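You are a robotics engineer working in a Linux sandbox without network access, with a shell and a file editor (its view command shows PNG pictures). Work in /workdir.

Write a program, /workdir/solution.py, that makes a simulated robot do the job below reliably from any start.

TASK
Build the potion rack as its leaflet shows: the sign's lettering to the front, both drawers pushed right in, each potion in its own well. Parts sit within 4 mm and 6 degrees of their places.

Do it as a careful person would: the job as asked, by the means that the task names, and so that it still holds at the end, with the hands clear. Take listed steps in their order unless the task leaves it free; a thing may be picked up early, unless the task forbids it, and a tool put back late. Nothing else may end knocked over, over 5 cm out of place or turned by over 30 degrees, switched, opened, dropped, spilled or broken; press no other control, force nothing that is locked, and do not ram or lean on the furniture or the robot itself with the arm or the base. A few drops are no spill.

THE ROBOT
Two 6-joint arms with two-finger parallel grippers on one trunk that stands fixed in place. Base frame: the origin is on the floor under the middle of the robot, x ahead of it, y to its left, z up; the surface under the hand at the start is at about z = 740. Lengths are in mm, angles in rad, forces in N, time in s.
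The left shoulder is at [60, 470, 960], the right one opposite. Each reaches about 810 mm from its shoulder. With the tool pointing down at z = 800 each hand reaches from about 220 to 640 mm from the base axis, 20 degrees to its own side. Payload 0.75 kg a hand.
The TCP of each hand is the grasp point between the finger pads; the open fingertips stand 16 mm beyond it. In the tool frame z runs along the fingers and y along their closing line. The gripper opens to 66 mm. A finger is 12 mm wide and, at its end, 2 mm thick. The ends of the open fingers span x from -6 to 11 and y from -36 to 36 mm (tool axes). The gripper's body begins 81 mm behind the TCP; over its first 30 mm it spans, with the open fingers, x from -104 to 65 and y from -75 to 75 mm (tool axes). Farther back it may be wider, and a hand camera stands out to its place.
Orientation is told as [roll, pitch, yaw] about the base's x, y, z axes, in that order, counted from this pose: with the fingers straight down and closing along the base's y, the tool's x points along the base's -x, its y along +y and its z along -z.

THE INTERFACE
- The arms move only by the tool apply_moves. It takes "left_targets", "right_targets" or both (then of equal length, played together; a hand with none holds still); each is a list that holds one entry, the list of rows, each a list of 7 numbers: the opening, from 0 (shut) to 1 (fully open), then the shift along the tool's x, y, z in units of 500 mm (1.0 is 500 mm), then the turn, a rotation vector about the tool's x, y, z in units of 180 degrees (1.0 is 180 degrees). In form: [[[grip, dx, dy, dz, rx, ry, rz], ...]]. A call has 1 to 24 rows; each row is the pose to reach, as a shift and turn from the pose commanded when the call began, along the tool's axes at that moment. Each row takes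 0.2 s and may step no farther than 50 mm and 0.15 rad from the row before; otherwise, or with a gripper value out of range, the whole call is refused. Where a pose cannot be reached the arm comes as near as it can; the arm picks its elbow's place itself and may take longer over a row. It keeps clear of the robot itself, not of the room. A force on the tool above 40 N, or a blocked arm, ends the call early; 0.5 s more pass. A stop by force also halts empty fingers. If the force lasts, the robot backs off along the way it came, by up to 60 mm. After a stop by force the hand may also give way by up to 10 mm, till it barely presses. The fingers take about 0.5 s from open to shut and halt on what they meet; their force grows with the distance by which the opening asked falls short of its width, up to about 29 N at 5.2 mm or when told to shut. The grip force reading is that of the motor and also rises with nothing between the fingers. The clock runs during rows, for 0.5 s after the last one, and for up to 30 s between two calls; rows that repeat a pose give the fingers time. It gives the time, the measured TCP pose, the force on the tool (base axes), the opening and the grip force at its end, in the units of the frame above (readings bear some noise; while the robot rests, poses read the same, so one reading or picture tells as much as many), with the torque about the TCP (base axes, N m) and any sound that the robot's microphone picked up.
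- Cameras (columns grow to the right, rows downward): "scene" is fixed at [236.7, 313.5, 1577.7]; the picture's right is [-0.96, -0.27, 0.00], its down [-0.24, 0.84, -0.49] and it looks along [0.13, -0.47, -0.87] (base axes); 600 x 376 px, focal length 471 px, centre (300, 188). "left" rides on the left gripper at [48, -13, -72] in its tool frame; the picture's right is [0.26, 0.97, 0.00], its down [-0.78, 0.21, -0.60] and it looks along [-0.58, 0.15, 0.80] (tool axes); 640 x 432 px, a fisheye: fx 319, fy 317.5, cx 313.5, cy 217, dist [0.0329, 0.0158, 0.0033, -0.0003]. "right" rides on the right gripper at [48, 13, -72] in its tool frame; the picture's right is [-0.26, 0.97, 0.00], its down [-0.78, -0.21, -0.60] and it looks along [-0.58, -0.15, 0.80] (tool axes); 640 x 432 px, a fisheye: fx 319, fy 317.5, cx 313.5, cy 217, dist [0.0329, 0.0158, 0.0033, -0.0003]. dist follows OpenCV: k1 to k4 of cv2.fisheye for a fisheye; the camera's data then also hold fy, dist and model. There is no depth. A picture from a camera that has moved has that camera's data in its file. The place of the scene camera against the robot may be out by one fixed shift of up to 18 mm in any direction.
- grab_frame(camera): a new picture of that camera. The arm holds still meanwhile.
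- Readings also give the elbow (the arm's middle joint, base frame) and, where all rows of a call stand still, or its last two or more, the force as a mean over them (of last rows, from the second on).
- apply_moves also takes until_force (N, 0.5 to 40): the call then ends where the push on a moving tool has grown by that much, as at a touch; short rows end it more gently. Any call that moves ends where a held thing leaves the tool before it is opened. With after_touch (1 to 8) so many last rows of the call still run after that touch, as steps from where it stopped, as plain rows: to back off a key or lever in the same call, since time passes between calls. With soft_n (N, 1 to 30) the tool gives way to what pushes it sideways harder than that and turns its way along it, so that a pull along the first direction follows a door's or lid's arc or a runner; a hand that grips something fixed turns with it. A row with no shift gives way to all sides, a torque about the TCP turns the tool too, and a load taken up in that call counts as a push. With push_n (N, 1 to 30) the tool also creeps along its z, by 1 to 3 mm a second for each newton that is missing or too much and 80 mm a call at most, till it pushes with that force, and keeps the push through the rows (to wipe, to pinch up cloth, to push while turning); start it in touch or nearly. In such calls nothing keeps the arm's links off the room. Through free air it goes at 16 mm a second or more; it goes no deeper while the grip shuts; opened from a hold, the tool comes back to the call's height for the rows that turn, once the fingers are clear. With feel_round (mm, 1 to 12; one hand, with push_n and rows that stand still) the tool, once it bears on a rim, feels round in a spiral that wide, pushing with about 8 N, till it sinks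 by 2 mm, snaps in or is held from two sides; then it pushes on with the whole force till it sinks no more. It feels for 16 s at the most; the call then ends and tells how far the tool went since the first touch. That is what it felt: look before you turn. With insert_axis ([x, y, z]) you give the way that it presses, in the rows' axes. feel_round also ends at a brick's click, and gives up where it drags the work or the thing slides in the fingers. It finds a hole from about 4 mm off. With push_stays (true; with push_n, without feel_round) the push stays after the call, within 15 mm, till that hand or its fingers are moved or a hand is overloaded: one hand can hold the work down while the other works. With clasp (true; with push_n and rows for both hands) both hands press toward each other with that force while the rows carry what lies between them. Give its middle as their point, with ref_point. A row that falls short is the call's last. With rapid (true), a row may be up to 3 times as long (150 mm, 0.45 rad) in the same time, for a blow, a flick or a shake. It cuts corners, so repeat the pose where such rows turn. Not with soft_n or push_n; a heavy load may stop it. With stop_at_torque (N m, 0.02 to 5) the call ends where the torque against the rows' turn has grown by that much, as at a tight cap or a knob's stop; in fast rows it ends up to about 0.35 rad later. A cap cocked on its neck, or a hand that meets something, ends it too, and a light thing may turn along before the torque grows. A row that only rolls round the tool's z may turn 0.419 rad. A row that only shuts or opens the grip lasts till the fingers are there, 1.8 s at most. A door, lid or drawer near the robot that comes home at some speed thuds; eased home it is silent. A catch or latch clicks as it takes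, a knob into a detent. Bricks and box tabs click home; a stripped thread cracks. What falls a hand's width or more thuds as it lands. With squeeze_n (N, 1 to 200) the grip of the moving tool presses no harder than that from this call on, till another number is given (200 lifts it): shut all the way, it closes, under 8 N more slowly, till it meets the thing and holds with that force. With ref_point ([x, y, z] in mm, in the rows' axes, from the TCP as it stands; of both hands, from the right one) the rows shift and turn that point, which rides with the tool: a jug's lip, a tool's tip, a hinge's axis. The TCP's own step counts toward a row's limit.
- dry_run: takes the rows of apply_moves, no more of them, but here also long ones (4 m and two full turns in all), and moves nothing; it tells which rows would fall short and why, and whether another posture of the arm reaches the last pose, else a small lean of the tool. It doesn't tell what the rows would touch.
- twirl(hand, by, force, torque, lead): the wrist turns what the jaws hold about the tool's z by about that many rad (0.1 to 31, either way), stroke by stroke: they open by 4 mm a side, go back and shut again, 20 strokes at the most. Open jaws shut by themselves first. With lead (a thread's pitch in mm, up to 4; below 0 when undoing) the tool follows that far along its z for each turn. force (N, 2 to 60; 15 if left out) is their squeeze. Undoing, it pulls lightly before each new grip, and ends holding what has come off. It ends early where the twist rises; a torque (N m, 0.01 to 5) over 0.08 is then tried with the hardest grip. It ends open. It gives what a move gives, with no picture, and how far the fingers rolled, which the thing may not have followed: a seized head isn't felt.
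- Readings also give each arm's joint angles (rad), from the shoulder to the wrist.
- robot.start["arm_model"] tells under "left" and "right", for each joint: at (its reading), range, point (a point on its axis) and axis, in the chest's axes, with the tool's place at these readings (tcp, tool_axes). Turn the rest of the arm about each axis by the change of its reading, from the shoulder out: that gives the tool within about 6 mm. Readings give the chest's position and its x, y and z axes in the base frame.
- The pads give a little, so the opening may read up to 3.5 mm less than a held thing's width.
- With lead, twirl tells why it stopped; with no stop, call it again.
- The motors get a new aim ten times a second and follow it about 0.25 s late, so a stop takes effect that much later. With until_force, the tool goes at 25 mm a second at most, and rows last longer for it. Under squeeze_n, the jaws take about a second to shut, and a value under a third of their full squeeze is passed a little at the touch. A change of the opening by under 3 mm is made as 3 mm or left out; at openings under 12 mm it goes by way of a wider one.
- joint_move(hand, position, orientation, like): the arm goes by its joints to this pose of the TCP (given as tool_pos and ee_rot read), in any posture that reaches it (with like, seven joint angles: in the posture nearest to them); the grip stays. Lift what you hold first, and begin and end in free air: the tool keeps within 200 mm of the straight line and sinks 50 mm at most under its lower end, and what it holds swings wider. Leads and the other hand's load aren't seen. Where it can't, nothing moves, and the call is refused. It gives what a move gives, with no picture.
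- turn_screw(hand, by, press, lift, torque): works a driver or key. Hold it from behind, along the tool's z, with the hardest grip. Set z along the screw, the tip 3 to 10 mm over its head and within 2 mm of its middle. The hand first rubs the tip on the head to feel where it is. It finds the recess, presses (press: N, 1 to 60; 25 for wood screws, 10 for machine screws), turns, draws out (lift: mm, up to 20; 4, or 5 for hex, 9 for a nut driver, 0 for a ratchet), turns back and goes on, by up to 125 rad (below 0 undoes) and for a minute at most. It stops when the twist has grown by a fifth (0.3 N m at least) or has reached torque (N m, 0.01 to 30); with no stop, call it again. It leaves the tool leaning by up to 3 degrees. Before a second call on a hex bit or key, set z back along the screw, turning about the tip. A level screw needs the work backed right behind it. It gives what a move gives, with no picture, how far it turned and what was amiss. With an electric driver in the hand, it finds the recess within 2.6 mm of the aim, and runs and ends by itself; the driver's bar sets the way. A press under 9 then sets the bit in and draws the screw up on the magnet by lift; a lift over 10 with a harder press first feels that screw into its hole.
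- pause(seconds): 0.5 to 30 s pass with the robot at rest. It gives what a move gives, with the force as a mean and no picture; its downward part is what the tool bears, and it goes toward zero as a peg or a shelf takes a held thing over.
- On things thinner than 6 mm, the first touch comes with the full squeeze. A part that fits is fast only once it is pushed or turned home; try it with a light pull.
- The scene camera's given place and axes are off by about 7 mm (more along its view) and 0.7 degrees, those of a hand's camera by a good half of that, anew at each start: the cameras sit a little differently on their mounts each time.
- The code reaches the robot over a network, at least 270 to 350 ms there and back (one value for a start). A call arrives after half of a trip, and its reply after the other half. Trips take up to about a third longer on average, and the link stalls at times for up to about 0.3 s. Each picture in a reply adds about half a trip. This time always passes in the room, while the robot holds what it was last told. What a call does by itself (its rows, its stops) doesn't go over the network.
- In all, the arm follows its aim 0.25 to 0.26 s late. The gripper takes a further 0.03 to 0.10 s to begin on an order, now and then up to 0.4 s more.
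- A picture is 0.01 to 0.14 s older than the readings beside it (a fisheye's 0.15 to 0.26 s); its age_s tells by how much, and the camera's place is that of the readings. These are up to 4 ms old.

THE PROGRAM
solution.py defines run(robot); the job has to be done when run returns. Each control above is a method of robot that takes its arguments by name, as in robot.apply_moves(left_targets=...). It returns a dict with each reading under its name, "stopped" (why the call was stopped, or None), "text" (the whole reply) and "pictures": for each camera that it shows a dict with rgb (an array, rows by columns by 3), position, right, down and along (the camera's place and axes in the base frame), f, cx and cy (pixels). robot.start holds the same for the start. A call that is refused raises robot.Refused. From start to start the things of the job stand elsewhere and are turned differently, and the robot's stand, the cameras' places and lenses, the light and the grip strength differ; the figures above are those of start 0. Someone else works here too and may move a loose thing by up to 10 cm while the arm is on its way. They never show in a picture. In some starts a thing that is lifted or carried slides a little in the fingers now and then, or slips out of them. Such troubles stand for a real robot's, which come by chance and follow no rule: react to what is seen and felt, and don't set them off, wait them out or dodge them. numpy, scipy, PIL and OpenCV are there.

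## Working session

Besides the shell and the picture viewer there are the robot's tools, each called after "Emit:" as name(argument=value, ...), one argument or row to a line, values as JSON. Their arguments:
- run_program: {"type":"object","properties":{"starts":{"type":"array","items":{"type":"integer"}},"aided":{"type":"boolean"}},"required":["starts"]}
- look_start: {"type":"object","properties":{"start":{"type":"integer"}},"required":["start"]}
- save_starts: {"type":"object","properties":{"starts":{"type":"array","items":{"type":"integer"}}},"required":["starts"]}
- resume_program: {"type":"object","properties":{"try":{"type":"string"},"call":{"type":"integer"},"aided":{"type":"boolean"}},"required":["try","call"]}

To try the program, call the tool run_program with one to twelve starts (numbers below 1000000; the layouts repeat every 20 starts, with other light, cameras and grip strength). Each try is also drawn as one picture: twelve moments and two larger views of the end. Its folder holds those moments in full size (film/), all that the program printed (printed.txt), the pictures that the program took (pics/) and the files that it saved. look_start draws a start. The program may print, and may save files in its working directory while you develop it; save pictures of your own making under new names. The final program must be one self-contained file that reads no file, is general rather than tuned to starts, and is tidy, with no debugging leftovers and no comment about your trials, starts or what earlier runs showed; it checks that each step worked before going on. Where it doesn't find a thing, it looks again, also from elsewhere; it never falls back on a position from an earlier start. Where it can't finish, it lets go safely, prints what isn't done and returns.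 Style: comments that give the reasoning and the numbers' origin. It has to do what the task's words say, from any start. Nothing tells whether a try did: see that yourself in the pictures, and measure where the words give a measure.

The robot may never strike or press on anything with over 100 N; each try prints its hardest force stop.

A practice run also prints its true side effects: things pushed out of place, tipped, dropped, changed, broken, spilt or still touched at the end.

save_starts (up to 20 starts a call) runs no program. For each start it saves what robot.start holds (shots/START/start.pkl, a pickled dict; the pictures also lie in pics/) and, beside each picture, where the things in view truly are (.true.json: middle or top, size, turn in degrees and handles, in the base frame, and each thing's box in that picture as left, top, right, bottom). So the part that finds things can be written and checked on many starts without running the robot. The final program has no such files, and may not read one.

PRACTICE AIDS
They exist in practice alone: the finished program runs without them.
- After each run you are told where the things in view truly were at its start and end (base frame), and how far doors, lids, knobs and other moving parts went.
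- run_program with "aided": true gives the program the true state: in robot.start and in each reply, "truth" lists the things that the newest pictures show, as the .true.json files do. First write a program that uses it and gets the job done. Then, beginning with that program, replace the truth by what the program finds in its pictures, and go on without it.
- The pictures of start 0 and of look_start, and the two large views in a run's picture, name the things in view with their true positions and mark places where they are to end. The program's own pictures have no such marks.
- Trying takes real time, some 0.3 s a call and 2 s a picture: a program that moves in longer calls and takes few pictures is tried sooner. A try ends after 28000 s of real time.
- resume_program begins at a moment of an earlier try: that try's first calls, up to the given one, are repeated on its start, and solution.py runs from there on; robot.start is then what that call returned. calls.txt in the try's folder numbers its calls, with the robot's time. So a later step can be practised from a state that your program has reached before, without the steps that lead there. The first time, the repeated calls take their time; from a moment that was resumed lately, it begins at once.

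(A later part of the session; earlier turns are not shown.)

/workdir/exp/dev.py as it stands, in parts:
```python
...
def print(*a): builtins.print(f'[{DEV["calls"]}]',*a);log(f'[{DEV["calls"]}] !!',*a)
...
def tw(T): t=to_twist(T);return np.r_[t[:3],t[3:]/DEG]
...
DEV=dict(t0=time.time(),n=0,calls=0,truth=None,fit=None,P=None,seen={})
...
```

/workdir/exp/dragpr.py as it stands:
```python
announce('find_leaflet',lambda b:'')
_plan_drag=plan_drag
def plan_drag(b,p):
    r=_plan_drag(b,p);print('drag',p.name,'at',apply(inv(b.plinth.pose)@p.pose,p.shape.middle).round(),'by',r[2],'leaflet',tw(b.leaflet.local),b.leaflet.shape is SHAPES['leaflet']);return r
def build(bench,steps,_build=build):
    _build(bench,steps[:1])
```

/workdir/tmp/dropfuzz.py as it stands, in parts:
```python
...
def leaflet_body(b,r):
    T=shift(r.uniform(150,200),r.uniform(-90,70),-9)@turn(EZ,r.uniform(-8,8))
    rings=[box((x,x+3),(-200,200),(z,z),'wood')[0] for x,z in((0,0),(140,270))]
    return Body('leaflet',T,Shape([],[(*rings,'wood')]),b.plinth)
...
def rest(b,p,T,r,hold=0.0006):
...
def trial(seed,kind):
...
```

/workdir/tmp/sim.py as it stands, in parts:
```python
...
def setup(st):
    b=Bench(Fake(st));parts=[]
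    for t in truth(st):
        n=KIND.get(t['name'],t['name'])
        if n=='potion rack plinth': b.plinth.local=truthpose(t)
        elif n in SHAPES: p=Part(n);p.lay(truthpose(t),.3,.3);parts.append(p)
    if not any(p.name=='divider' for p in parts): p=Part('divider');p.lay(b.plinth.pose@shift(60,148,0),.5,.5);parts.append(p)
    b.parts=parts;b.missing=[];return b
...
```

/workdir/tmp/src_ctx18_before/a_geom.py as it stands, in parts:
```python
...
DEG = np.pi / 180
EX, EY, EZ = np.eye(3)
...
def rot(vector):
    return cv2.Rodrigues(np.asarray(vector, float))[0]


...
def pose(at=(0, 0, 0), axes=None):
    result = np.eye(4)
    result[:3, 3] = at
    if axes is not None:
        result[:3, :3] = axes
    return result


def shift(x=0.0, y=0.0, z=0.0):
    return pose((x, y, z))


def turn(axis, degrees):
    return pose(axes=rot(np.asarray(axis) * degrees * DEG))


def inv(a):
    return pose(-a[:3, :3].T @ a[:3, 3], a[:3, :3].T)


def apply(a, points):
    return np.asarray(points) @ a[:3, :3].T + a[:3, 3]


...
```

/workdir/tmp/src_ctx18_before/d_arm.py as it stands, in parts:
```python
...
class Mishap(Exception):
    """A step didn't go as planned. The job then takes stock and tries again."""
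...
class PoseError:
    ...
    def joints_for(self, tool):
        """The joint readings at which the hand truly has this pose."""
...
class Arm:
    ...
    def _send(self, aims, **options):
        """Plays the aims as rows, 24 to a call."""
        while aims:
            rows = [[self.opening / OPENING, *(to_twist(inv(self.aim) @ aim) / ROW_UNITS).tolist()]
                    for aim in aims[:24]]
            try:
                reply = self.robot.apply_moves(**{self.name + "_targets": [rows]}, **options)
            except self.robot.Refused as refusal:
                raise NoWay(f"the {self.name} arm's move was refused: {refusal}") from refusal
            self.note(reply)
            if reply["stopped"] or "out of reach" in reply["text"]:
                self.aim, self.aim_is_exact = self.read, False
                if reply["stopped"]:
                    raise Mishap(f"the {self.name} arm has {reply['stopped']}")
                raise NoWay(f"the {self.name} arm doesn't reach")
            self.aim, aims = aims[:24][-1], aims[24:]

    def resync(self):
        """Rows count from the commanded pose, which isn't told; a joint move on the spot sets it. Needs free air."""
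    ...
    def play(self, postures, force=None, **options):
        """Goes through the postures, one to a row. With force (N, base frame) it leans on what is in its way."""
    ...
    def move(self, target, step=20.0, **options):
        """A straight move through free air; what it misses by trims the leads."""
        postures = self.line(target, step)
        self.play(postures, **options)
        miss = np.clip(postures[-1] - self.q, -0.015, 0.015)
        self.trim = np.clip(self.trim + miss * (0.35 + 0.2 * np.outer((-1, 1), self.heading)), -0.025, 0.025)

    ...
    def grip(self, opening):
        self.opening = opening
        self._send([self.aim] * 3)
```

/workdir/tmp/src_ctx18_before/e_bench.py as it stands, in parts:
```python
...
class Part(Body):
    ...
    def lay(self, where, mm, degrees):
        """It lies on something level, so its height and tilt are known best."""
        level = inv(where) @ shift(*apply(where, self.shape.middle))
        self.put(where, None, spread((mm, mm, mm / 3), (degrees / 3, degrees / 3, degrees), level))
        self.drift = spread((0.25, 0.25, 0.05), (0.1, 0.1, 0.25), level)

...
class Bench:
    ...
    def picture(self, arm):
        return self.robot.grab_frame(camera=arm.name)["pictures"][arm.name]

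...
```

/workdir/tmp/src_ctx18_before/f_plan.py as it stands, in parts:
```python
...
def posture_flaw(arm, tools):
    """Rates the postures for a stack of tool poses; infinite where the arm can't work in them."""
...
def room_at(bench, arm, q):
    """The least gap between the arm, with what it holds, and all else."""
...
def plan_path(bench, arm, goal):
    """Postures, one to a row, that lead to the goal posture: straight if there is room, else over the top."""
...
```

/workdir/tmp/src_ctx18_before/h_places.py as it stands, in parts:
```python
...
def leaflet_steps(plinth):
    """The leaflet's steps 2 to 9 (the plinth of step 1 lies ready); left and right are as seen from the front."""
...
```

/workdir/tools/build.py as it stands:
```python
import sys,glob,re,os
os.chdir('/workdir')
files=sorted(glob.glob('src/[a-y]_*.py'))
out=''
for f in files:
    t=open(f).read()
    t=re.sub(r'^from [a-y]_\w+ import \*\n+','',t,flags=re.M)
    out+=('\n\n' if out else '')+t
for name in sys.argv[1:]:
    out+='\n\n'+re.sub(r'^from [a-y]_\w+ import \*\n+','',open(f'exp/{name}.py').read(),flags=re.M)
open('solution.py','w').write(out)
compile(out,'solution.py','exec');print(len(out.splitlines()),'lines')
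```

```bash
cd /workdir && cat > tmp/outfuzz.py <<'EOF'
import sys
a0=sys.argv[1:];sys.argv=sys.argv[:1]
exec(open('/workdir/tmp/backfuzz.py').read().split("if __name__=='__main__':\n    for seed")[0])
def make(seed,kind):
    r=np.random.default_rng(seed);st=int(r.integers(20));b=setup(st);b.true_leaflet=leaflet_body(b,r)
    b.true_leaflet.local=shift(r.uniform(175,215),r.uniform(-110,110),-9)@turn(EZ,r.uniform(-8,8))
    steps=leaflet_steps(b.plinth)
    p=max([p for p in b.parts if p.name=='side'],key=lambda p:p.pose[0,3]);p.origin=p.pose
    R=rot(EZ*r.normal(0,10)*DEG)@rot(EY*90*DEG)@p.pose[:3,:3]
    c=apply(b.plinth.pose,(r.uniform(160,195),256+r.normal(0,15),25))
    p.lay(rest(b,p,pose(c,R)@shift(*-p.shape.middle),r),.3,.3)
    return b,p,steps[0],r,st
if __name__=='__main__':
    for seed in range(int(a0[0]),int(a0[1])): trial(seed,'side')
EOF
(OMP_NUM_THREADS=1 timeout 280 ./py tmp/outfuzz.py 200 215 > tmp/bf1.txt 2>&1 &) ; OMP_NUM_THREADS=1 timeout 280 ./py tmp/outfuzz.py 215 230 > tmp/bf2.txt 2>&1; sleep 5; cat tmp/bf1.txt tmp/bf2.txt | cut -c1-120; cat tmp/fz/side125.txt | head -6 | cut -c1-200
cat > exp/topple.py <<'EOF'
DROPS=collections.Counter({'side':1})
_travel=travel
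def travel(b,arm,tool):
    part=arm.held
    if 'rng' not in DEV: DEV['rng']=np.random.default_rng(int(abs(sum(b.robot.start['left_tool_pos'])*1000)))
    r=DEV['rng']
    if part and DROPS[part.name]>0 and part.pose[2,2]>0.9 and arm.grasp.width<10 and (inv(b.plinth.pose)@part.origin)[0,3]>70:
        arm.resync()
        for _ in range(80):
            W=b.plinth.pose@shift(r.uniform(96,106),r.uniform(245,265),r.uniform(14,20))@turn(EZ,r.normal(0,4))@turn(EY,r.uniform(8,16))@pose(axes=part.origin[:3,:3])
            T=W@inv(part.local)
            if posture_flaw(arm,T[None])[0]<np.inf and room_at(b,arm,arm.error.joints_for(T))>0 and (path:=plan_path(b,arm,arm.error.joints_for(T))):
                DROPS[part.name]-=1;arm.trim[:]=0
                arm.play(path);print('DROP',part.name,'at',tw(inv(b.plinth.pose)@part.pose))
                arm.grip(66)
                arm.move(arm.hand.pose@shift(z=-70),10)
                raise Mishap('dropped')
    return _travel(b,arm,tool)
EOF
cat exp/dragpr.py >> exp/topple.py; ./py tools/build.py dev topple
```

```text
side 200 L0 mid[160,251,8]x[3,9,0]z[9,-3,-1] ok aphS 10s
side 201 L5 mid[191,271,0]x[0,10,0]z[10,0,-1] ok aphS 10s
side 202 L3 mid[168,250,6]x[-1,10,0]z[10,1,-2] ok phS 7s
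side 203 L6 mid[188,257,27]x[1,10,1]z[10,-1,2] ok ddaphS 18s
side 204 L14 mid[195,259,0]x[0,10,0]z[10,0,-1] ok dphS 11s
side 205 L10 mid[174,276,5]x[-2,10,0]z[10,2,-1] ok aphS 9s
side 206 L10 mid[181,274,10]x[3,9,-2]z[10,-3,0] ok dphS 14s
side 207 L2 mid[186,296,0]x[-2,10,0]z[10,2,-1] ok aphS 6s
side 208 L17 mid[172,251,6]x[1,10,0]z[10,-1,-1] ok daphS 21s
side 209 L14 mid[161,242,28]x[2,10,-1]z[10,-2,1] ok daphS 16s
side 210 L5 mid[190,267,0]x[-2,10,0]z[10,2,-1] ok phS 7s
side 211 L3 mid[154,252,58]x[0,10,0]z[8,0,6] ok phS 8s
side 212 L0 mid[173,278,6]x[-1,10,0]z[10,1,-1] ok phS 7s
side 215 L17 mid[190,236,0]x[4,9,0]z[9,-4,-1] ok aphS 9s
side 216 L19 mid[159,269,6]x[-3,10,0]z[9,3,-2] ok aphS 11s
side 217 L14 mid[186,257,34]x[-1,10,0]z[9,1,3] ok dphS 10s
side 218 L11 mid[185,245,7]x[3,9,-2]z[10,-3,0] ok aphS 9s
side 219 L2 mid[186,257,0]x[-1,10,0]z[10,1,-1] ok daphS 10s
side 220 L15 mid[191,261,24]x[-2,10,-1]z[10,2,1] ok aphS 8s
side 221 L7 mid[163,264,6]x[-2,10,0]z[10,2,-1] ok aphS 12s
side 222 L8 mid[179,242,4]x[-1,10,1]z[10,2,-2] ok dphS 12s
side 223 L6 mid[174,255,6]x[-1,10,0]z[10,1,-1] ok dphS 15s
side 224 L16 mid[173,272,6]x[0,10,0]z[10,0,-1] ok phS 6s
side 225 L17 mid[175,249,1]x[-5,9,2]z[9,5,-2] ok aphS 12s
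side 226 L17 mid[187,246,0]x[-1,10,0]z[10,1,-1] ok phS 6s
side 227 L8 mid[163,249,6]x[-2,10,0]z[10,2,-2] ok dphS 13s
side 228 L13 mid[158,284,8]x[4,9,-1]z[9,-4,-1] ok phS 11s
side 229 L10 mid[174,266,6]x[0,10,0]z[10,0,-1] ok aphS 11s
side 125 L9 mid[123,130,32]x[7,2,-7]z[2,-10,0]
PICK L 3.8 p[2 0 78] z[6 4 -7] c[-4 9 2] s550
!!no free path for the left arm
PICK L 5.3 p[2 0 78] z[6 4 -7] c[-4 9 2] s550
!!no free path for the left arm
PICK L 6.8 p[2 0 78] z[6 4 -7] c[-4 9 2] s550
3123 lines
```

Emit:
run_program(
  starts=[1018,578,572,575],
  aided=true,
)

```text
start 1018: the program ran to its end; ended at 704 s after 213 calls; force stops 0; side effects: none; picture: runs/065_start1018/film.png
truly, at the start (base frame, mm): stepped side middle [568.0, 126.0, 831.0], turned 0.0 degrees; bottle tread middle [428.0, 95.0, 756.0], turned -90.0 degrees; herb drawer middle [472.0, -301.0, 766.0], turned -80.0 degrees; stepped side middle [508.0, 114.0, 831.0], turned -180.0 degrees; bottle tread middle [343.0, -93.0, 756.0], turned 88.0 degrees; herb drawer middle [472.0, -398.0, 766.0], turned -105.0 degrees; drawer divider middle [538.0, 18.0, 773.0], turned -90.0 degrees; potions sign middle [571.0, -352.0, 769.0], turned -90.0 degrees; red potion middle [378.0, -377.0, 774.0], turned -90.0 degrees; yellow potion middle [378.0, -265.0, 774.0], turned -90.0 degrees; blue potion middle [377.0, -440.0, 774.0], turned 86.0 degrees; green potion middle [363.0, -317.0, 774.0], turned -157.0 degrees; potion rack plinth middle [478.0, -130.0, 764.0], turned -90.0 degrees; potion rack board middle [453.0, -130.0, 750.0], turned -90.0 degrees; potion rack leaflet middle [755.0, -86.0, 873.0], turned -83.0 degrees
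truly, at the end (base frame, mm): stepped side middle [662.0, 167.0, 749.0], turned -180.0 degrees; bottle tread middle [428.0, 95.0, 756.0], turned -90.0 degrees; herb drawer middle [472.0, -301.0, 766.0], turned -80.0 degrees; stepped side middle [485.0, -64.0, 837.0], turned -90.0 degrees; bottle tread middle [343.0, -93.0, 756.0], turned 88.0 degrees; herb drawer middle [472.0, -398.0, 766.0], turned -105.0 degrees; drawer divider middle [538.0, 18.0, 773.0], turned -90.0 degrees; potions sign middle [571.0, -352.0, 769.0], turned -90.0 degrees; red potion middle [378.0, -377.0, 774.0], turned -90.0 degrees; yellow potion middle [378.0, -265.0, 774.0], turned -90.0 degrees; blue potion middle [377.0, -440.0, 774.0], turned 86.0 degrees; green potion middle [363.0, -317.0, 774.0], turned -157.0 degrees; tea towel middle [598.0, -603.0, 760.0], its own corners [[591.0, -736.0, 741.0], [657.0, -621.0, 742.0], [541.0, -498.0, 741.0], [570.0, -688.0, 759.0]], 23% lying open
[29] DROP side at [ 98.7 262.1  14.3   7.4   7.6  91.5]
[31] dropped
[32] the side has slipped out
[50] drag side at [186. 292.   1.] by [ 0. 66.  0.] leaflet [177.   32.6  -9.    0.    0.    7.4] True
[96] drag side at [184. 298.   2.] by None leaflet [178.   32.4  -9.    0.    0.    7.2] True
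[161] drag side at [184. 299.   0.] by None leaflet [177.3  32.2  -9.    0.    0.    7.2] True
[161] no hand can get at the side
[178] drag side at [184. 299.   1.] by None leaflet [176.5  32.4  -9.    0.    0.    7.2] True
[178] no hand can get at the side
[195] drag side at [184. 299.   1.] by None leaflet [178.   32.2  -9.    0.    0.    7.1] True
[195] no hand can get at the side
[212] drag side at [184. 299.   1.] by None leaflet [177.   33.   -9.    0.    0.    7.1] True
[212] giving up: no hand can get at the side
[212] not in place: right side
[212] not in place: divider
[212] not in place: lower tread
[212] not in place: upper tread
[212] not in place: sign
[212] not in place: left drawer
[212] not in place: right drawer
[212] not in place: blue potion
[212] not in place: green potion
[212] not in place: red potion
[212] not in place: yellow potion
[213] real 611 s

start 578: the program ran to its end; ended at 896 s after 243 calls; force stops 0; side effects: none; picture: runs/065_start578/film.png
truly, at the start (base frame, mm): stepped side middle [568.0, 126.0, 831.0], turned 0.0 degrees; bottle tread middle [428.0, 95.0, 756.0], turned -90.0 degrees; herb drawer middle [472.0, -301.0, 766.0], turned -80.0 degrees; stepped side middle [508.0, 114.0, 831.0], turned -180.0 degrees; bottle tread middle [343.0, -93.0, 756.0], turned 88.0 degrees; herb drawer middle [472.0, -398.0, 766.0], turned -105.0 degrees; drawer divider middle [538.0, 18.0, 773.0], turned -90.0 degrees; potions sign middle [571.0, -352.0, 769.0], turned -90.0 degrees; red potion middle [378.0, -377.0, 774.0], turned -90.0 degrees; yellow potion middle [378.0, -265.0, 774.0], turned -90.0 degrees; blue potion middle [377.0, -440.0, 774.0], turned 86.0 degrees; green potion middle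 [363.0, -317.0, 774.0], turned -157.0 degrees; potion rack plinth middle [478.0, -130.0, 764.0], turned -90.0 degrees; potion rack board middle [453.0, -130.0, 750.0], turned -90.0 degrees
truly, at the end (base frame, mm): stepped side middle [660.0, 120.0, 749.0], turned -179.0 degrees; bottle tread middle [423.0, 96.0, 756.0], turned -89.0 degrees; stepped side middle [480.0, -63.0, 837.0], turned -89.0 degrees; bottle tread middle [339.0, -93.0, 756.0], turned 89.0 degrees; herb drawer middle [471.0, -397.0, 766.0], turned -104.0 degrees; drawer divider middle [533.0, 20.0, 773.0], turned -89.0 degrees; potions sign middle [570.0, -349.0, 769.0], turned -89.0 degrees; red potion middle [377.0, -377.0, 774.0], turned -89.0 degrees; yellow potion middle [376.0, -265.0, 774.0], turned -89.0 degrees; blue potion middle [377.0, -440.0, 774.0], turned 87.0 degrees; green potion middle [361.0, -317.0, 774.0], turned -156.0 degrees; tea towel middle [598.0, -603.0, 760.0], its own corners [[591.0, -736.0, 741.0], [657.0, -621.0, 742.0], [541.0, -498.0, 741.0], [570.0, -688.0, 759.0]], 23% lying open
[25] DROP side at [105.3 257.2  11.8   7.5   8.7  94. ]
[27] dropped
[28] the side has slipped out
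[43] drag side at [187. 250.   5.] by [-60.  103.9   4.9] leaflet [179.   31.7  -9.    0.    0.    7.1] True
[94] drag side at [188. 247.   2.] by None leaflet [183.1  28.9  -9.    0.    0.    6.5] True
[158] drag side at [189. 248.   1.] by None leaflet [182.8  29.6  -9.    0.    0.    6.2] True
[158] no hand can get at the side
[186] drag side at [189. 248.   1.] by None leaflet [183.3  30.1  -9.    0.    0.    6.2] True
[186] no hand can get at the side
[214] drag side at [189. 249.   0.] by None leaflet [183.7  29.3  -9.    0.    0.    6.4] True
[214] no hand can get at the side
[242] drag side at [189. 249.   1.] by None leaflet [183.4  29.6  -9.    0.    0.    6.4] True
[242] giving up: no hand can get at the side
[242] not in place: right side
[242] not in place: divider
[242] not in place: lower tread
[242] not in place: upper tread
[242] not in place: sign
[242] not in place: left drawer
[242] not in place: right drawer
[242] not in place: blue potion
[242] not in place: green potion
[242] not in place: red potion
[242] not in place: yellow potion
[243] real 806 s

start 572: the program ran to its end; ended at 367 s after 150 calls; force stops 0; side effects: none; picture: runs/065_start572/film.png
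truly, at the start (base frame, mm): stepped side middle [518.0, 176.0, 831.0], turned 0.0 degrees; bottle tread middle [396.0, 115.0, 756.0], turned -104.0 degrees; herb drawer middle [422.0, -251.0, 766.0], turned -80.0 degrees; stepped side middle [458.0, 164.0, 831.0], turned -180.0 degrees; bottle tread middle [302.0, 164.0, 756.0], turned 76.0 degrees; herb drawer middle [422.0, -348.0, 766.0], turned -105.0 degrees; drawer divider middle [488.0, 68.0, 773.0], turned -90.0 degrees; potions sign middle [521.0, -302.0, 769.0], turned -90.0 degrees; red potion middle [328.0, -327.0, 774.0], turned -90.0 degrees; yellow potion middle [328.0, -215.0, 774.0], turned -90.0 degrees; blue potion middle [303.0, -383.0, 774.0], turned -90.0 degrees; green potion middle [303.0, -271.0, 774.0], turned -90.0 degrees; potion rack plinth middle [428.0, -80.0, 764.0], turned -90.0 degrees; potion rack board middle [403.0, -80.0, 750.0], turned -90.0 degrees
truly, at the end (base frame, mm): stepped side middle [434.0, -146.0, 837.0], turned -90.0 degrees; bottle tread middle [396.0, 115.0, 756.0], turned -104.0 degrees; herb drawer middle [421.0, -251.0, 766.0], turned -80.0 degrees; stepped side middle [434.0, -15.0, 837.0], turned -90.0 degrees; bottle tread middle [302.0, 164.0, 756.0], turned 76.0 degrees; herb drawer middle [422.0, -348.0, 766.0], turned -105.0 degrees; drawer divider middle [488.0, 68.0, 773.0], turned -90.0 degrees; potions sign middle [521.0, -302.0, 769.0], turned -90.0 degrees; red potion middle [328.0, -327.0, 774.0], turned -90.0 degrees; yellow potion middle [328.0, -215.0, 774.0], turned -90.0 degrees; blue potion middle [303.0, -383.0, 774.0], turned -90.0 degrees; green potion middle [303.0, -271.0, 774.0], turned -90.0 degrees; tea towel middle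 [548.0, -553.0, 760.0], its own corners [[541.0, -686.0, 741.0], [607.0, -571.0, 742.0], [491.0, -448.0, 741.0], [520.0, -638.0, 759.0]], 23% lying open
[64] DROP side at [101.6 257.3  14.4  11.3  13.8 101.5]
[66] dropped
[67] the side has slipped out
[148] the rack is built
[150] real 326 s

start 575: the program ran to its end; ended at 379 s after 154 calls; force stops 0; side effects: none; picture: runs/065_start575/film.png
truly, at the start (base frame, mm): stepped side middle [518.0, 176.0, 831.0], turned 0.0 degrees; bottle tread middle [378.0, 145.0, 756.0], turned -90.0 degrees; herb drawer middle [422.0, -251.0, 766.0], turned -80.0 degrees; stepped side middle [458.0, 164.0, 831.0], turned -180.0 degrees; bottle tread middle [300.0, 145.0, 756.0], turned -90.0 degrees; herb drawer middle [422.0, -348.0, 766.0], turned -105.0 degrees; drawer divider middle [488.0, 68.0, 773.0], turned -90.0 degrees; potions sign middle [521.0, -302.0, 769.0], turned -90.0 degrees; red potion middle [328.0, -327.0, 774.0], turned -90.0 degrees; yellow potion middle [328.0, -215.0, 774.0], turned -90.0 degrees; blue potion middle [303.0, -383.0, 774.0], turned -90.0 degrees; green potion middle [283.0, -268.0, 774.0], turned -62.0 degrees; potion rack board middle [403.0, -80.0, 750.0], turned -90.0 degrees; potion rack plinth middle [428.0, -80.0, 764.0], turned -90.0 degrees
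truly, at the end (base frame, mm): stepped side middle [434.0, -146.0, 837.0], turned -90.0 degrees; bottle tread middle [378.0, 145.0, 756.0], turned -90.0 degrees; herb drawer middle [422.0, -251.0, 766.0], turned -80.0 degrees; stepped side middle [434.0, -15.0, 837.0], turned -90.0 degrees; bottle tread middle [300.0, 145.0, 756.0], turned -90.0 degrees; herb drawer middle [422.0, -348.0, 766.0], turned -105.0 degrees; drawer divider middle [488.0, 68.0, 773.0], turned -90.0 degrees; potions sign middle [521.0, -302.0, 769.0], turned -90.0 degrees; red potion middle [328.0, -327.0, 774.0], turned -90.0 degrees; yellow potion middle [328.0, -215.0, 774.0], turned -90.0 degrees; blue potion middle [303.0, -383.0, 774.0], turned -90.0 degrees; green potion middle [283.0, -268.0, 774.0], turned -62.0 degrees; tea towel middle [548.0, -553.0, 760.0], its own corners [[541.0, -686.0, 741.0], [607.0, -571.0, 742.0], [491.0, -448.0, 741.0], [520.0, -638.0, 759.0]], 23% lying open
[63] DROP side at [ 99.7 247.3  12.1   9.8  11.   91.5]
[65] dropped
[66] the side has slipped out
[152] the rack is built
[154] real 339 s
```

```bash
cd /workdir; ls runs/065_start1018 | tr '\n' ' ' | cut -c1-600; echo; sed -n 48,96p runs/065_start1018/calls.txt | tr '\n' ';' | sed 's/apply_moves/m/g; s/grab_frame/G/g'; echo; grep -nE "^\[?(5[0-9]|6[0-9]|7[0-9]|8[0-9])\]" runs/065_start1018/log.txt | cut -c1-220 | head -40
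```

```text
calls.txt film film.png fit0000.jpg fit0005.jpg fit0007.jpg fit0010.jpg fit0012.jpg fit0016.jpg fit0020.jpg fit0028.jpg fit0035.jpg fit0038.jpg fit0042.jpg fit0044.jpg fit0048.jpg fit0050.jpg fit0052.jpg fit0055.jpg fit0084.jpg fit0086.jpg fit0088.jpg fit0090.jpg fit0094.jpg fit0096.jpg fit0100.jpg fit0102.jpg fit0107.jpg fit0111.jpg fit0113.jpg fit0117.jpg fit0123.jpg fit0126.jpg fit0131.jpg fit0133.jpg fit0141.jpg fit0150.jpg fit0154.jpg fit0157.jpg fit0159.jpg fit0161.jpg fit0164.jpg fit0166.jpg fit0169.jpg fit0172.jpg fit0176.jpg fit0178.jpg fit0181.jpg fit0183.jpg fit0186.jpg fit0189.jpg 

48 186.4 s G;49 190.0 s m;50 190.3 s G;51 199.6 s m;52 200.0 s G;53 206.2 s m;54 208.3 s m;55 208.6 s G;56 210.6 s m;57 212.2 s m;58 213.5 s m;59 214.7 s m;60 216.6 s m;61 218.3 s m;62 218.6 s G;63 220.6 s m;64 220.9 s G;65 222.9 s m;66 223.3 s G;67 225.2 s m;68 225.6 s G;69 227.5 s m;70 227.9 s G;71 230.1 s m;72 230.4 s G;73 232.3 s m;74 232.7 s G;75 234.7 s m;76 235.0 s G;77 237.0 s m;78 237.3 s G;79 239.2 s m;80 239.6 s G;81 242.4 s m;82 245.3 s m;83 248.8 s m;84 249.1 s G;85 252.0 s m;86 252.3 s G;87 263.0 s m;88 263.3 s G;89 267.6 s m;90 267.9 s G;91 292.2 s m;92 293.5 s m;93 298.1 s m;94 298.5 s G;95 301.9 s m;96 302.3 s G;
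40:[50] awkward_pickup side
41:[50] drag_clear side
42:[50] !! drag side at [186. 292.   1.] by [ 0. 66.  0.] leaflet [177.   32.6  -9.    0.    0.    7.4] True
46:[81] find_missing ['side']
```

```bash
cd /workdir && sed -n 60,215p src/d_arm.py
```

```text
    def _spread(self, q):
        kept, jacobian = self._kept(q), self.kinematics.jacobian(q + self.state[:6])
        doubt = self.doubt * np.outer(kept, kept) + np.diag(self.PRIOR * (1 - kept ** 2))
        doubt[15:, 15:] += spread(0.5, 0.12)  # the readings' noise
        shoulder = np.vstack([self.kinematics.tool(q)[:3, :3].T, np.zeros((3, 3))])
        return doubt, np.hstack([jacobian, jacobian * self._levers(q), shoulder, np.eye(6)])

    def unsettle(self, q):
        """Allows for the joints' backlash, about a degree each, which a push on the hand can take up."""
        effect = self.kinematics.jacobian(q) * DEG
        self.state, self.doubt, self.last = self.state * self._kept(q), self._spread(q)[0], q
        self.doubt[15:, 15:] += effect @ effect.T

    def unanchor(self, anchor):
        """Allows for the anchor's own error. To the arm, that is a turn of its waist and a shift of its shoulder.

        Gives the changes of the state for a typical error along x, along y and about z.
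        """
        effect = np.zeros((21, 3))
        effect[12:15] = np.column_stack([EX, EY, np.cross(EZ, self.kinematics.shoulder - anchor)])
        effect[0, 2] = self.kinematics.hand_sign
        effect *= 25, 25, 5 * DEG
        self.doubt = self.doubt + effect @ effect.T
        return effect

    def doubt_at(self, q):
        doubt, effect = self._spread(q)
        return effect @ doubt @ effect.T

    def learn(self, q, tool, tool_doubt):
        """Takes in the outcome of a fit that began from true_pose(q) and doubt_at(q)."""
        doubt, effect = self._spread(q)
        before = effect @ doubt @ effect.T
        gain = doubt @ effect.T @ np.linalg.inv(before)
        self.state, self.last = self.state * self._kept(q), q
        for _ in range(3):
            self.state = self.state + gain @ to_twist(inv(self.true_pose(q)) @ tool)
        self.doubt = doubt - gain @ (before - tool_doubt) @ gain.T


class Arm:
    # Measured in free air, for each joint, in rad: the command leads the reading by LEAD_UP while the angle
    # grows and by LEAD_DOWN while it shrinks. The shoulder's large figure is the arm's weight at 480 mm.
    LEAD_UP = np.array([3, -3.5, 4, 4, 6, 3.5]) / 1000
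    LEAD_DOWN = np.array([-3, -40, -14, -3, -6, -4]) / 1000
    STIFFNESS = np.array([120, 165, 180, 70, 120, 20]) * 1000.0  # N mm / rad, from pressing on the board

    def __init__(self, robot, name):
        self.robot, self.name = robot, name
        self.kinematics = Kinematics(robot.start["arm_model"][name], robot.start["chest position"])
        self.error = PoseError(self.kinematics)
        self.hand = Body(name + " hand", np.eye(4), Shape([], palm_solids(self.kinematics.hand_sign)))
        self.fingers = [Body(name + " finger", np.eye(4), FINGER_SHAPES[side], self.hand) for side in (-1, 1)]
        self.note(robot.start)
        mount = inv(self.read) @ camera_pose(robot.start["pictures"][name])
        self.camera = Body(name + " camera", mount, None, self.hand)
        self.opening, self.held, self.grasp = OPENING, None, None
        self.heading, self.trim = np.zeros(6), np.zeros((2, 6))
        self.aim, self.aim_is_exact = self.read, False

    @property
    def bodies(self):
        return [self.hand, *self.fingers]

    def note(self, reply):
        axes = Rotation.from_euler("xyz", reply[self.name + "_ee_rot"]).as_matrix() @ FINGERS_DOWN
        self.read = pose(reply[self.name + "_tool_pos"], axes)
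        self.q = self.kinematics.joints(self.read)
        self.width = reply[self.name + "_width"]
        self.hand.local = self.error.true_pose(self.q)
        self.set_fingers(self.width)

    def set_fingers(self, width):
        for side, finger in zip((-1, 1), self.fingers):
            finger.local = shift(y=side * width / 2)

    def _lead(self, q):
        """What the command must be ahead of the reading to get the joints through their friction."""
        lever = np.linalg.norm((self.kinematics.tool(q)[:3, 3] - self.kinematics.shoulder)[:2])
        down = self.LEAD_DOWN * (1, 0.25 + 0.75 * lever / 480, 1, 1, 1, 1) + self.trim[0]
        return down + (self.LEAD_UP + self.trim[1] - down) * (self.heading + 1) / 2

    def _send(self, aims, **options):
        """Plays the aims as rows, 24 to a call."""
        while aims:
            rows = [[self.opening / OPENING, *(to_twist(inv(self.aim) @ aim) / ROW_UNITS).tolist()]
                    for aim in aims[:24]]
            try:
                reply = self.robot.apply_moves(**{self.name + "_targets": [rows]}, **options)
            except self.robot.Refused as refusal:
                raise NoWay(f"the {self.name} arm's move was refused: {refusal}") from refusal
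            self.note(reply)
            if reply["stopped"] or "out of reach" in reply["text"]:
                self.aim, self.aim_is_exact = self.read, False
                if reply["stopped"]:
                    raise Mishap(f"the {self.name} arm has {reply['stopped']}")
                raise NoWay(f"the {self.name} arm doesn't reach")
            self.aim, aims = aims[:24][-1], aims[24:]

    def resync(self):
        """Rows count from the commanded pose, which isn't told; a joint move on the spot sets it. Needs free air."""
        if not self.aim_is_exact:
            aim = self.kinematics.tool(self.q + self._lead(self.q))
            angles = Rotation.from_matrix(aim[:3, :3] @ FINGERS_DOWN).as_euler("xyz")
            try:
                self.note(self.robot.joint_move(hand=self.name, position=aim[:3, 3].tolist(),
                                                orientation=angles.tolist(), like=np.insert(self.q, 2, 0).tolist()))
                self.aim, self.aim_is_exact = aim, True
            except self.robot.Refused:
                pass  # the leads' trim makes up for it until the next chance

    def play(self, postures, force=None, **options):
        """Goes through the postures, one to a row. With force (N, base frame) it leans on what is in its way."""
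        aims, previous = [], self.q
        for q in postures:
            motion, load, previous = q - previous, 0, q
            if force is not None:
                # The joints are kept on the point of going where it pushes, whatever else they do meanwhile.
                jacobian = self.kinematics.jacobian(q)
                push = np.append(force @ self.kinematics.tool(q)[:3, :3], np.zeros(3))
                motion, load = np.linalg.solve(jacobian, 10 * unit(push)), jacobian.T @ push / self.STIFFNESS
                if force[2] < 0:
                    motion[1] = 1  # even at full stretch: kept on the point of rising, the shoulder would lift the hand
            self.heading = np.clip(self.heading + motion / 0.002, -1, 1)
            aim, last = self.kinematics.tool(q + self._lead(q) + load), (aims or [self.aim])[-1]
            steps = int(max(np.divide(apart(last, aim), (45, 8)))) + 1  # a row may step 50 mm and 8.6 degrees
            aims += [between(last, aim, (k + 1) / steps) for k in range(steps)]
        self._send(aims + aims[-1:], **options)

    def line(self, target, step=20.0):
        """Postures along the straight line to a true pose, step mm (or a third as many degrees) apart."""
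        steps = int(max(np.divide(apart(self.hand.pose, target), (step, step / 3)))) + 1
        return [self.error.joints_for(between(self.hand.pose, target, (k + 1) / steps)) for k in range(steps)]

    def move(self, target, step=20.0, **options):
        """A straight move through free air; what it misses by trims the leads."""
        postures = self.line(target, step)
        self.play(postures, **options)
        miss = np.clip(postures[-1] - self.q, -0.015, 0.015)
        self.trim = np.clip(self.trim + miss * (0.35 + 0.2 * np.outer((-1, 1), self.heading)), -0.025, 0.025)

    def settle(self, target, mm=1.0, degrees=0.6, tries=5):
        for _ in range(tries):
            if max(np.divide(apart(self.hand.pose, target), (mm, degrees))) < 1:
                break
            self.move(target)

    def give(self, direction):
        """How far the fingertips yield to a push along a direction, in mm/N."""
        levers = self.kinematics.jacobian(self.q)[:3].T @ (direction @ self.read[:3, :3])
        return (levers ** 2 / self.STIFFNESS).sum()

    def grip(self, opening):
        self.opening = opening
        self._send([self.aim] * 3)
```

```bash
cd /workdir && cp tmp/src_ctx18_before/g_route.py src/g_route.py && ./py tools/build.py && md5sum solution.py tmp/solution_063.py runs/063_start1010/solution.py
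```

```text
2936 lines
1b189d5ab3575b56d87c9d8e5dd7f488  solution.py
1b189d5ab3575b56d87c9d8e5dd7f488  tmp/solution_063.py
1b189d5ab3575b56d87c9d8e5dd7f488  runs/063_start1010/solution.py
```

Emit:
run_program(
  starts=[1020],
)

```text
start 1020: the program ran to its end; ended at 1064 s after 551 calls; force stops 0; side effects: none; picture: runs/066_start1020/film.png
truly, at the start (base frame, mm): stepped side middle [518.0, 126.0, 831.0], turned 0.0 degrees; bottle tread middle [378.0, 95.0, 756.0], turned -90.0 degrees; herb drawer middle [422.0, -301.0, 766.0], turned -80.0 degrees; stepped side middle [458.0, 114.0, 831.0], turned -180.0 degrees; bottle tread middle [277.0, 18.0, 756.0], turned -89.0 degrees; herb drawer middle [422.0, -398.0, 766.0], turned -105.0 degrees; drawer divider middle [488.0, 18.0, 773.0], turned -90.0 degrees; potions sign middle [521.0, -352.0, 769.0], turned -90.0 degrees; red potion middle [328.0, -377.0, 774.0], turned -90.0 degrees; yellow potion middle [320.0, -258.0, 774.0], turned 61.0 degrees; blue potion middle [299.0, -449.0, 774.0], turned -69.0 degrees; green potion middle [289.0, -310.0, 774.0], turned -13.0 degrees; potion rack plinth middle [428.0, -130.0, 764.0], turned -90.0 degrees; potion rack board middle [403.0, -130.0, 750.0], turned -90.0 degrees; potion rack leaflet middle [720.0, -146.0, 873.0], turned -96.0 degrees
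truly, at the end (base frame, mm): stepped side middle [434.0, -64.0, 837.0], turned -90.0 degrees; bottle tread middle [444.0, -130.0, 854.0], turned -90.0 degrees; herb drawer middle [408.0, -98.0, 786.0], turned -90.0 degrees; stepped side middle [434.0, -196.0, 837.0], turned -90.0 degrees; bottle tread middle [399.0, -130.0, 812.0], turned -90.0 degrees; herb drawer middle [408.0, -163.0, 786.0], turned -90.0 degrees; drawer divider middle [416.0, -130.0, 780.0], turned -90.0 degrees; potions sign middle [478.0, -130.0, 919.0], turned -90.0 degrees; red potion middle [399.0, -102.0, 835.0], turned 72.0 degrees; yellow potion middle [399.0, -158.0, 835.0], turned 137.0 degrees; blue potion middle [444.0, -102.0, 877.0], turned 138.0 degrees; green potion middle [444.0, -158.0, 877.0], turned 107.0 degrees; tea towel middle [548.0, -603.0, 760.0], its own corners [[541.0, -736.0, 741.0], [607.0, -621.0, 742.0], [491.0, -498.0, 741.0], [520.0, -688.0, 759.0]], 23% lying open
the rack is built
```

```bash
cd /workdir && md5sum solution.py runs/066_start1020/solution.py runs/063_start1018/solution.py && grep -c "slipped out" runs/063_start*/printed.txt runs/066_start1020/printed.txt
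```

```text
1b189d5ab3575b56d87c9d8e5dd7f488  solution.py
1b189d5ab3575b56d87c9d8e5dd7f488  runs/066_start1020/solution.py
1b189d5ab3575b56d87c9d8e5dd7f488  runs/063_start1018/solution.py
runs/063_start1010/printed.txt:0
runs/063_start1011/printed.txt:0
runs/063_start1012/printed.txt:0
runs/063_start1013/printed.txt:0
runs/063_start1014/printed.txt:1
runs/063_start1015/printed.txt:1
runs/063_start1016/printed.txt:1
runs/063_start1017/printed.txt:1
runs/063_start1018/printed.txt:1
runs/063_start1019/printed.txt:0
runs/066_start1020/printed.txt:0
```

View /workdir/runs/066_start1020/film.png

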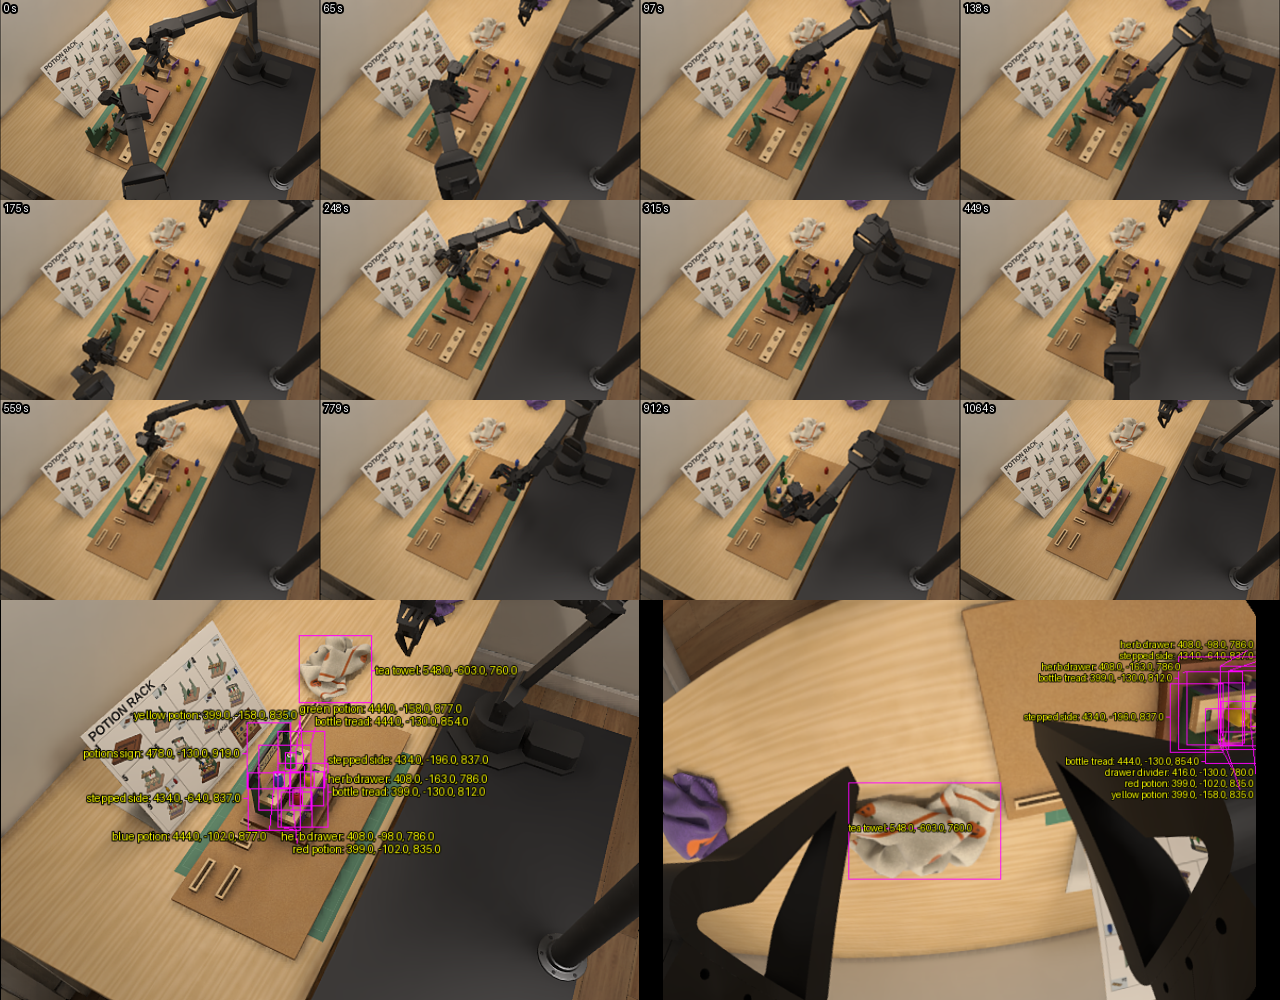

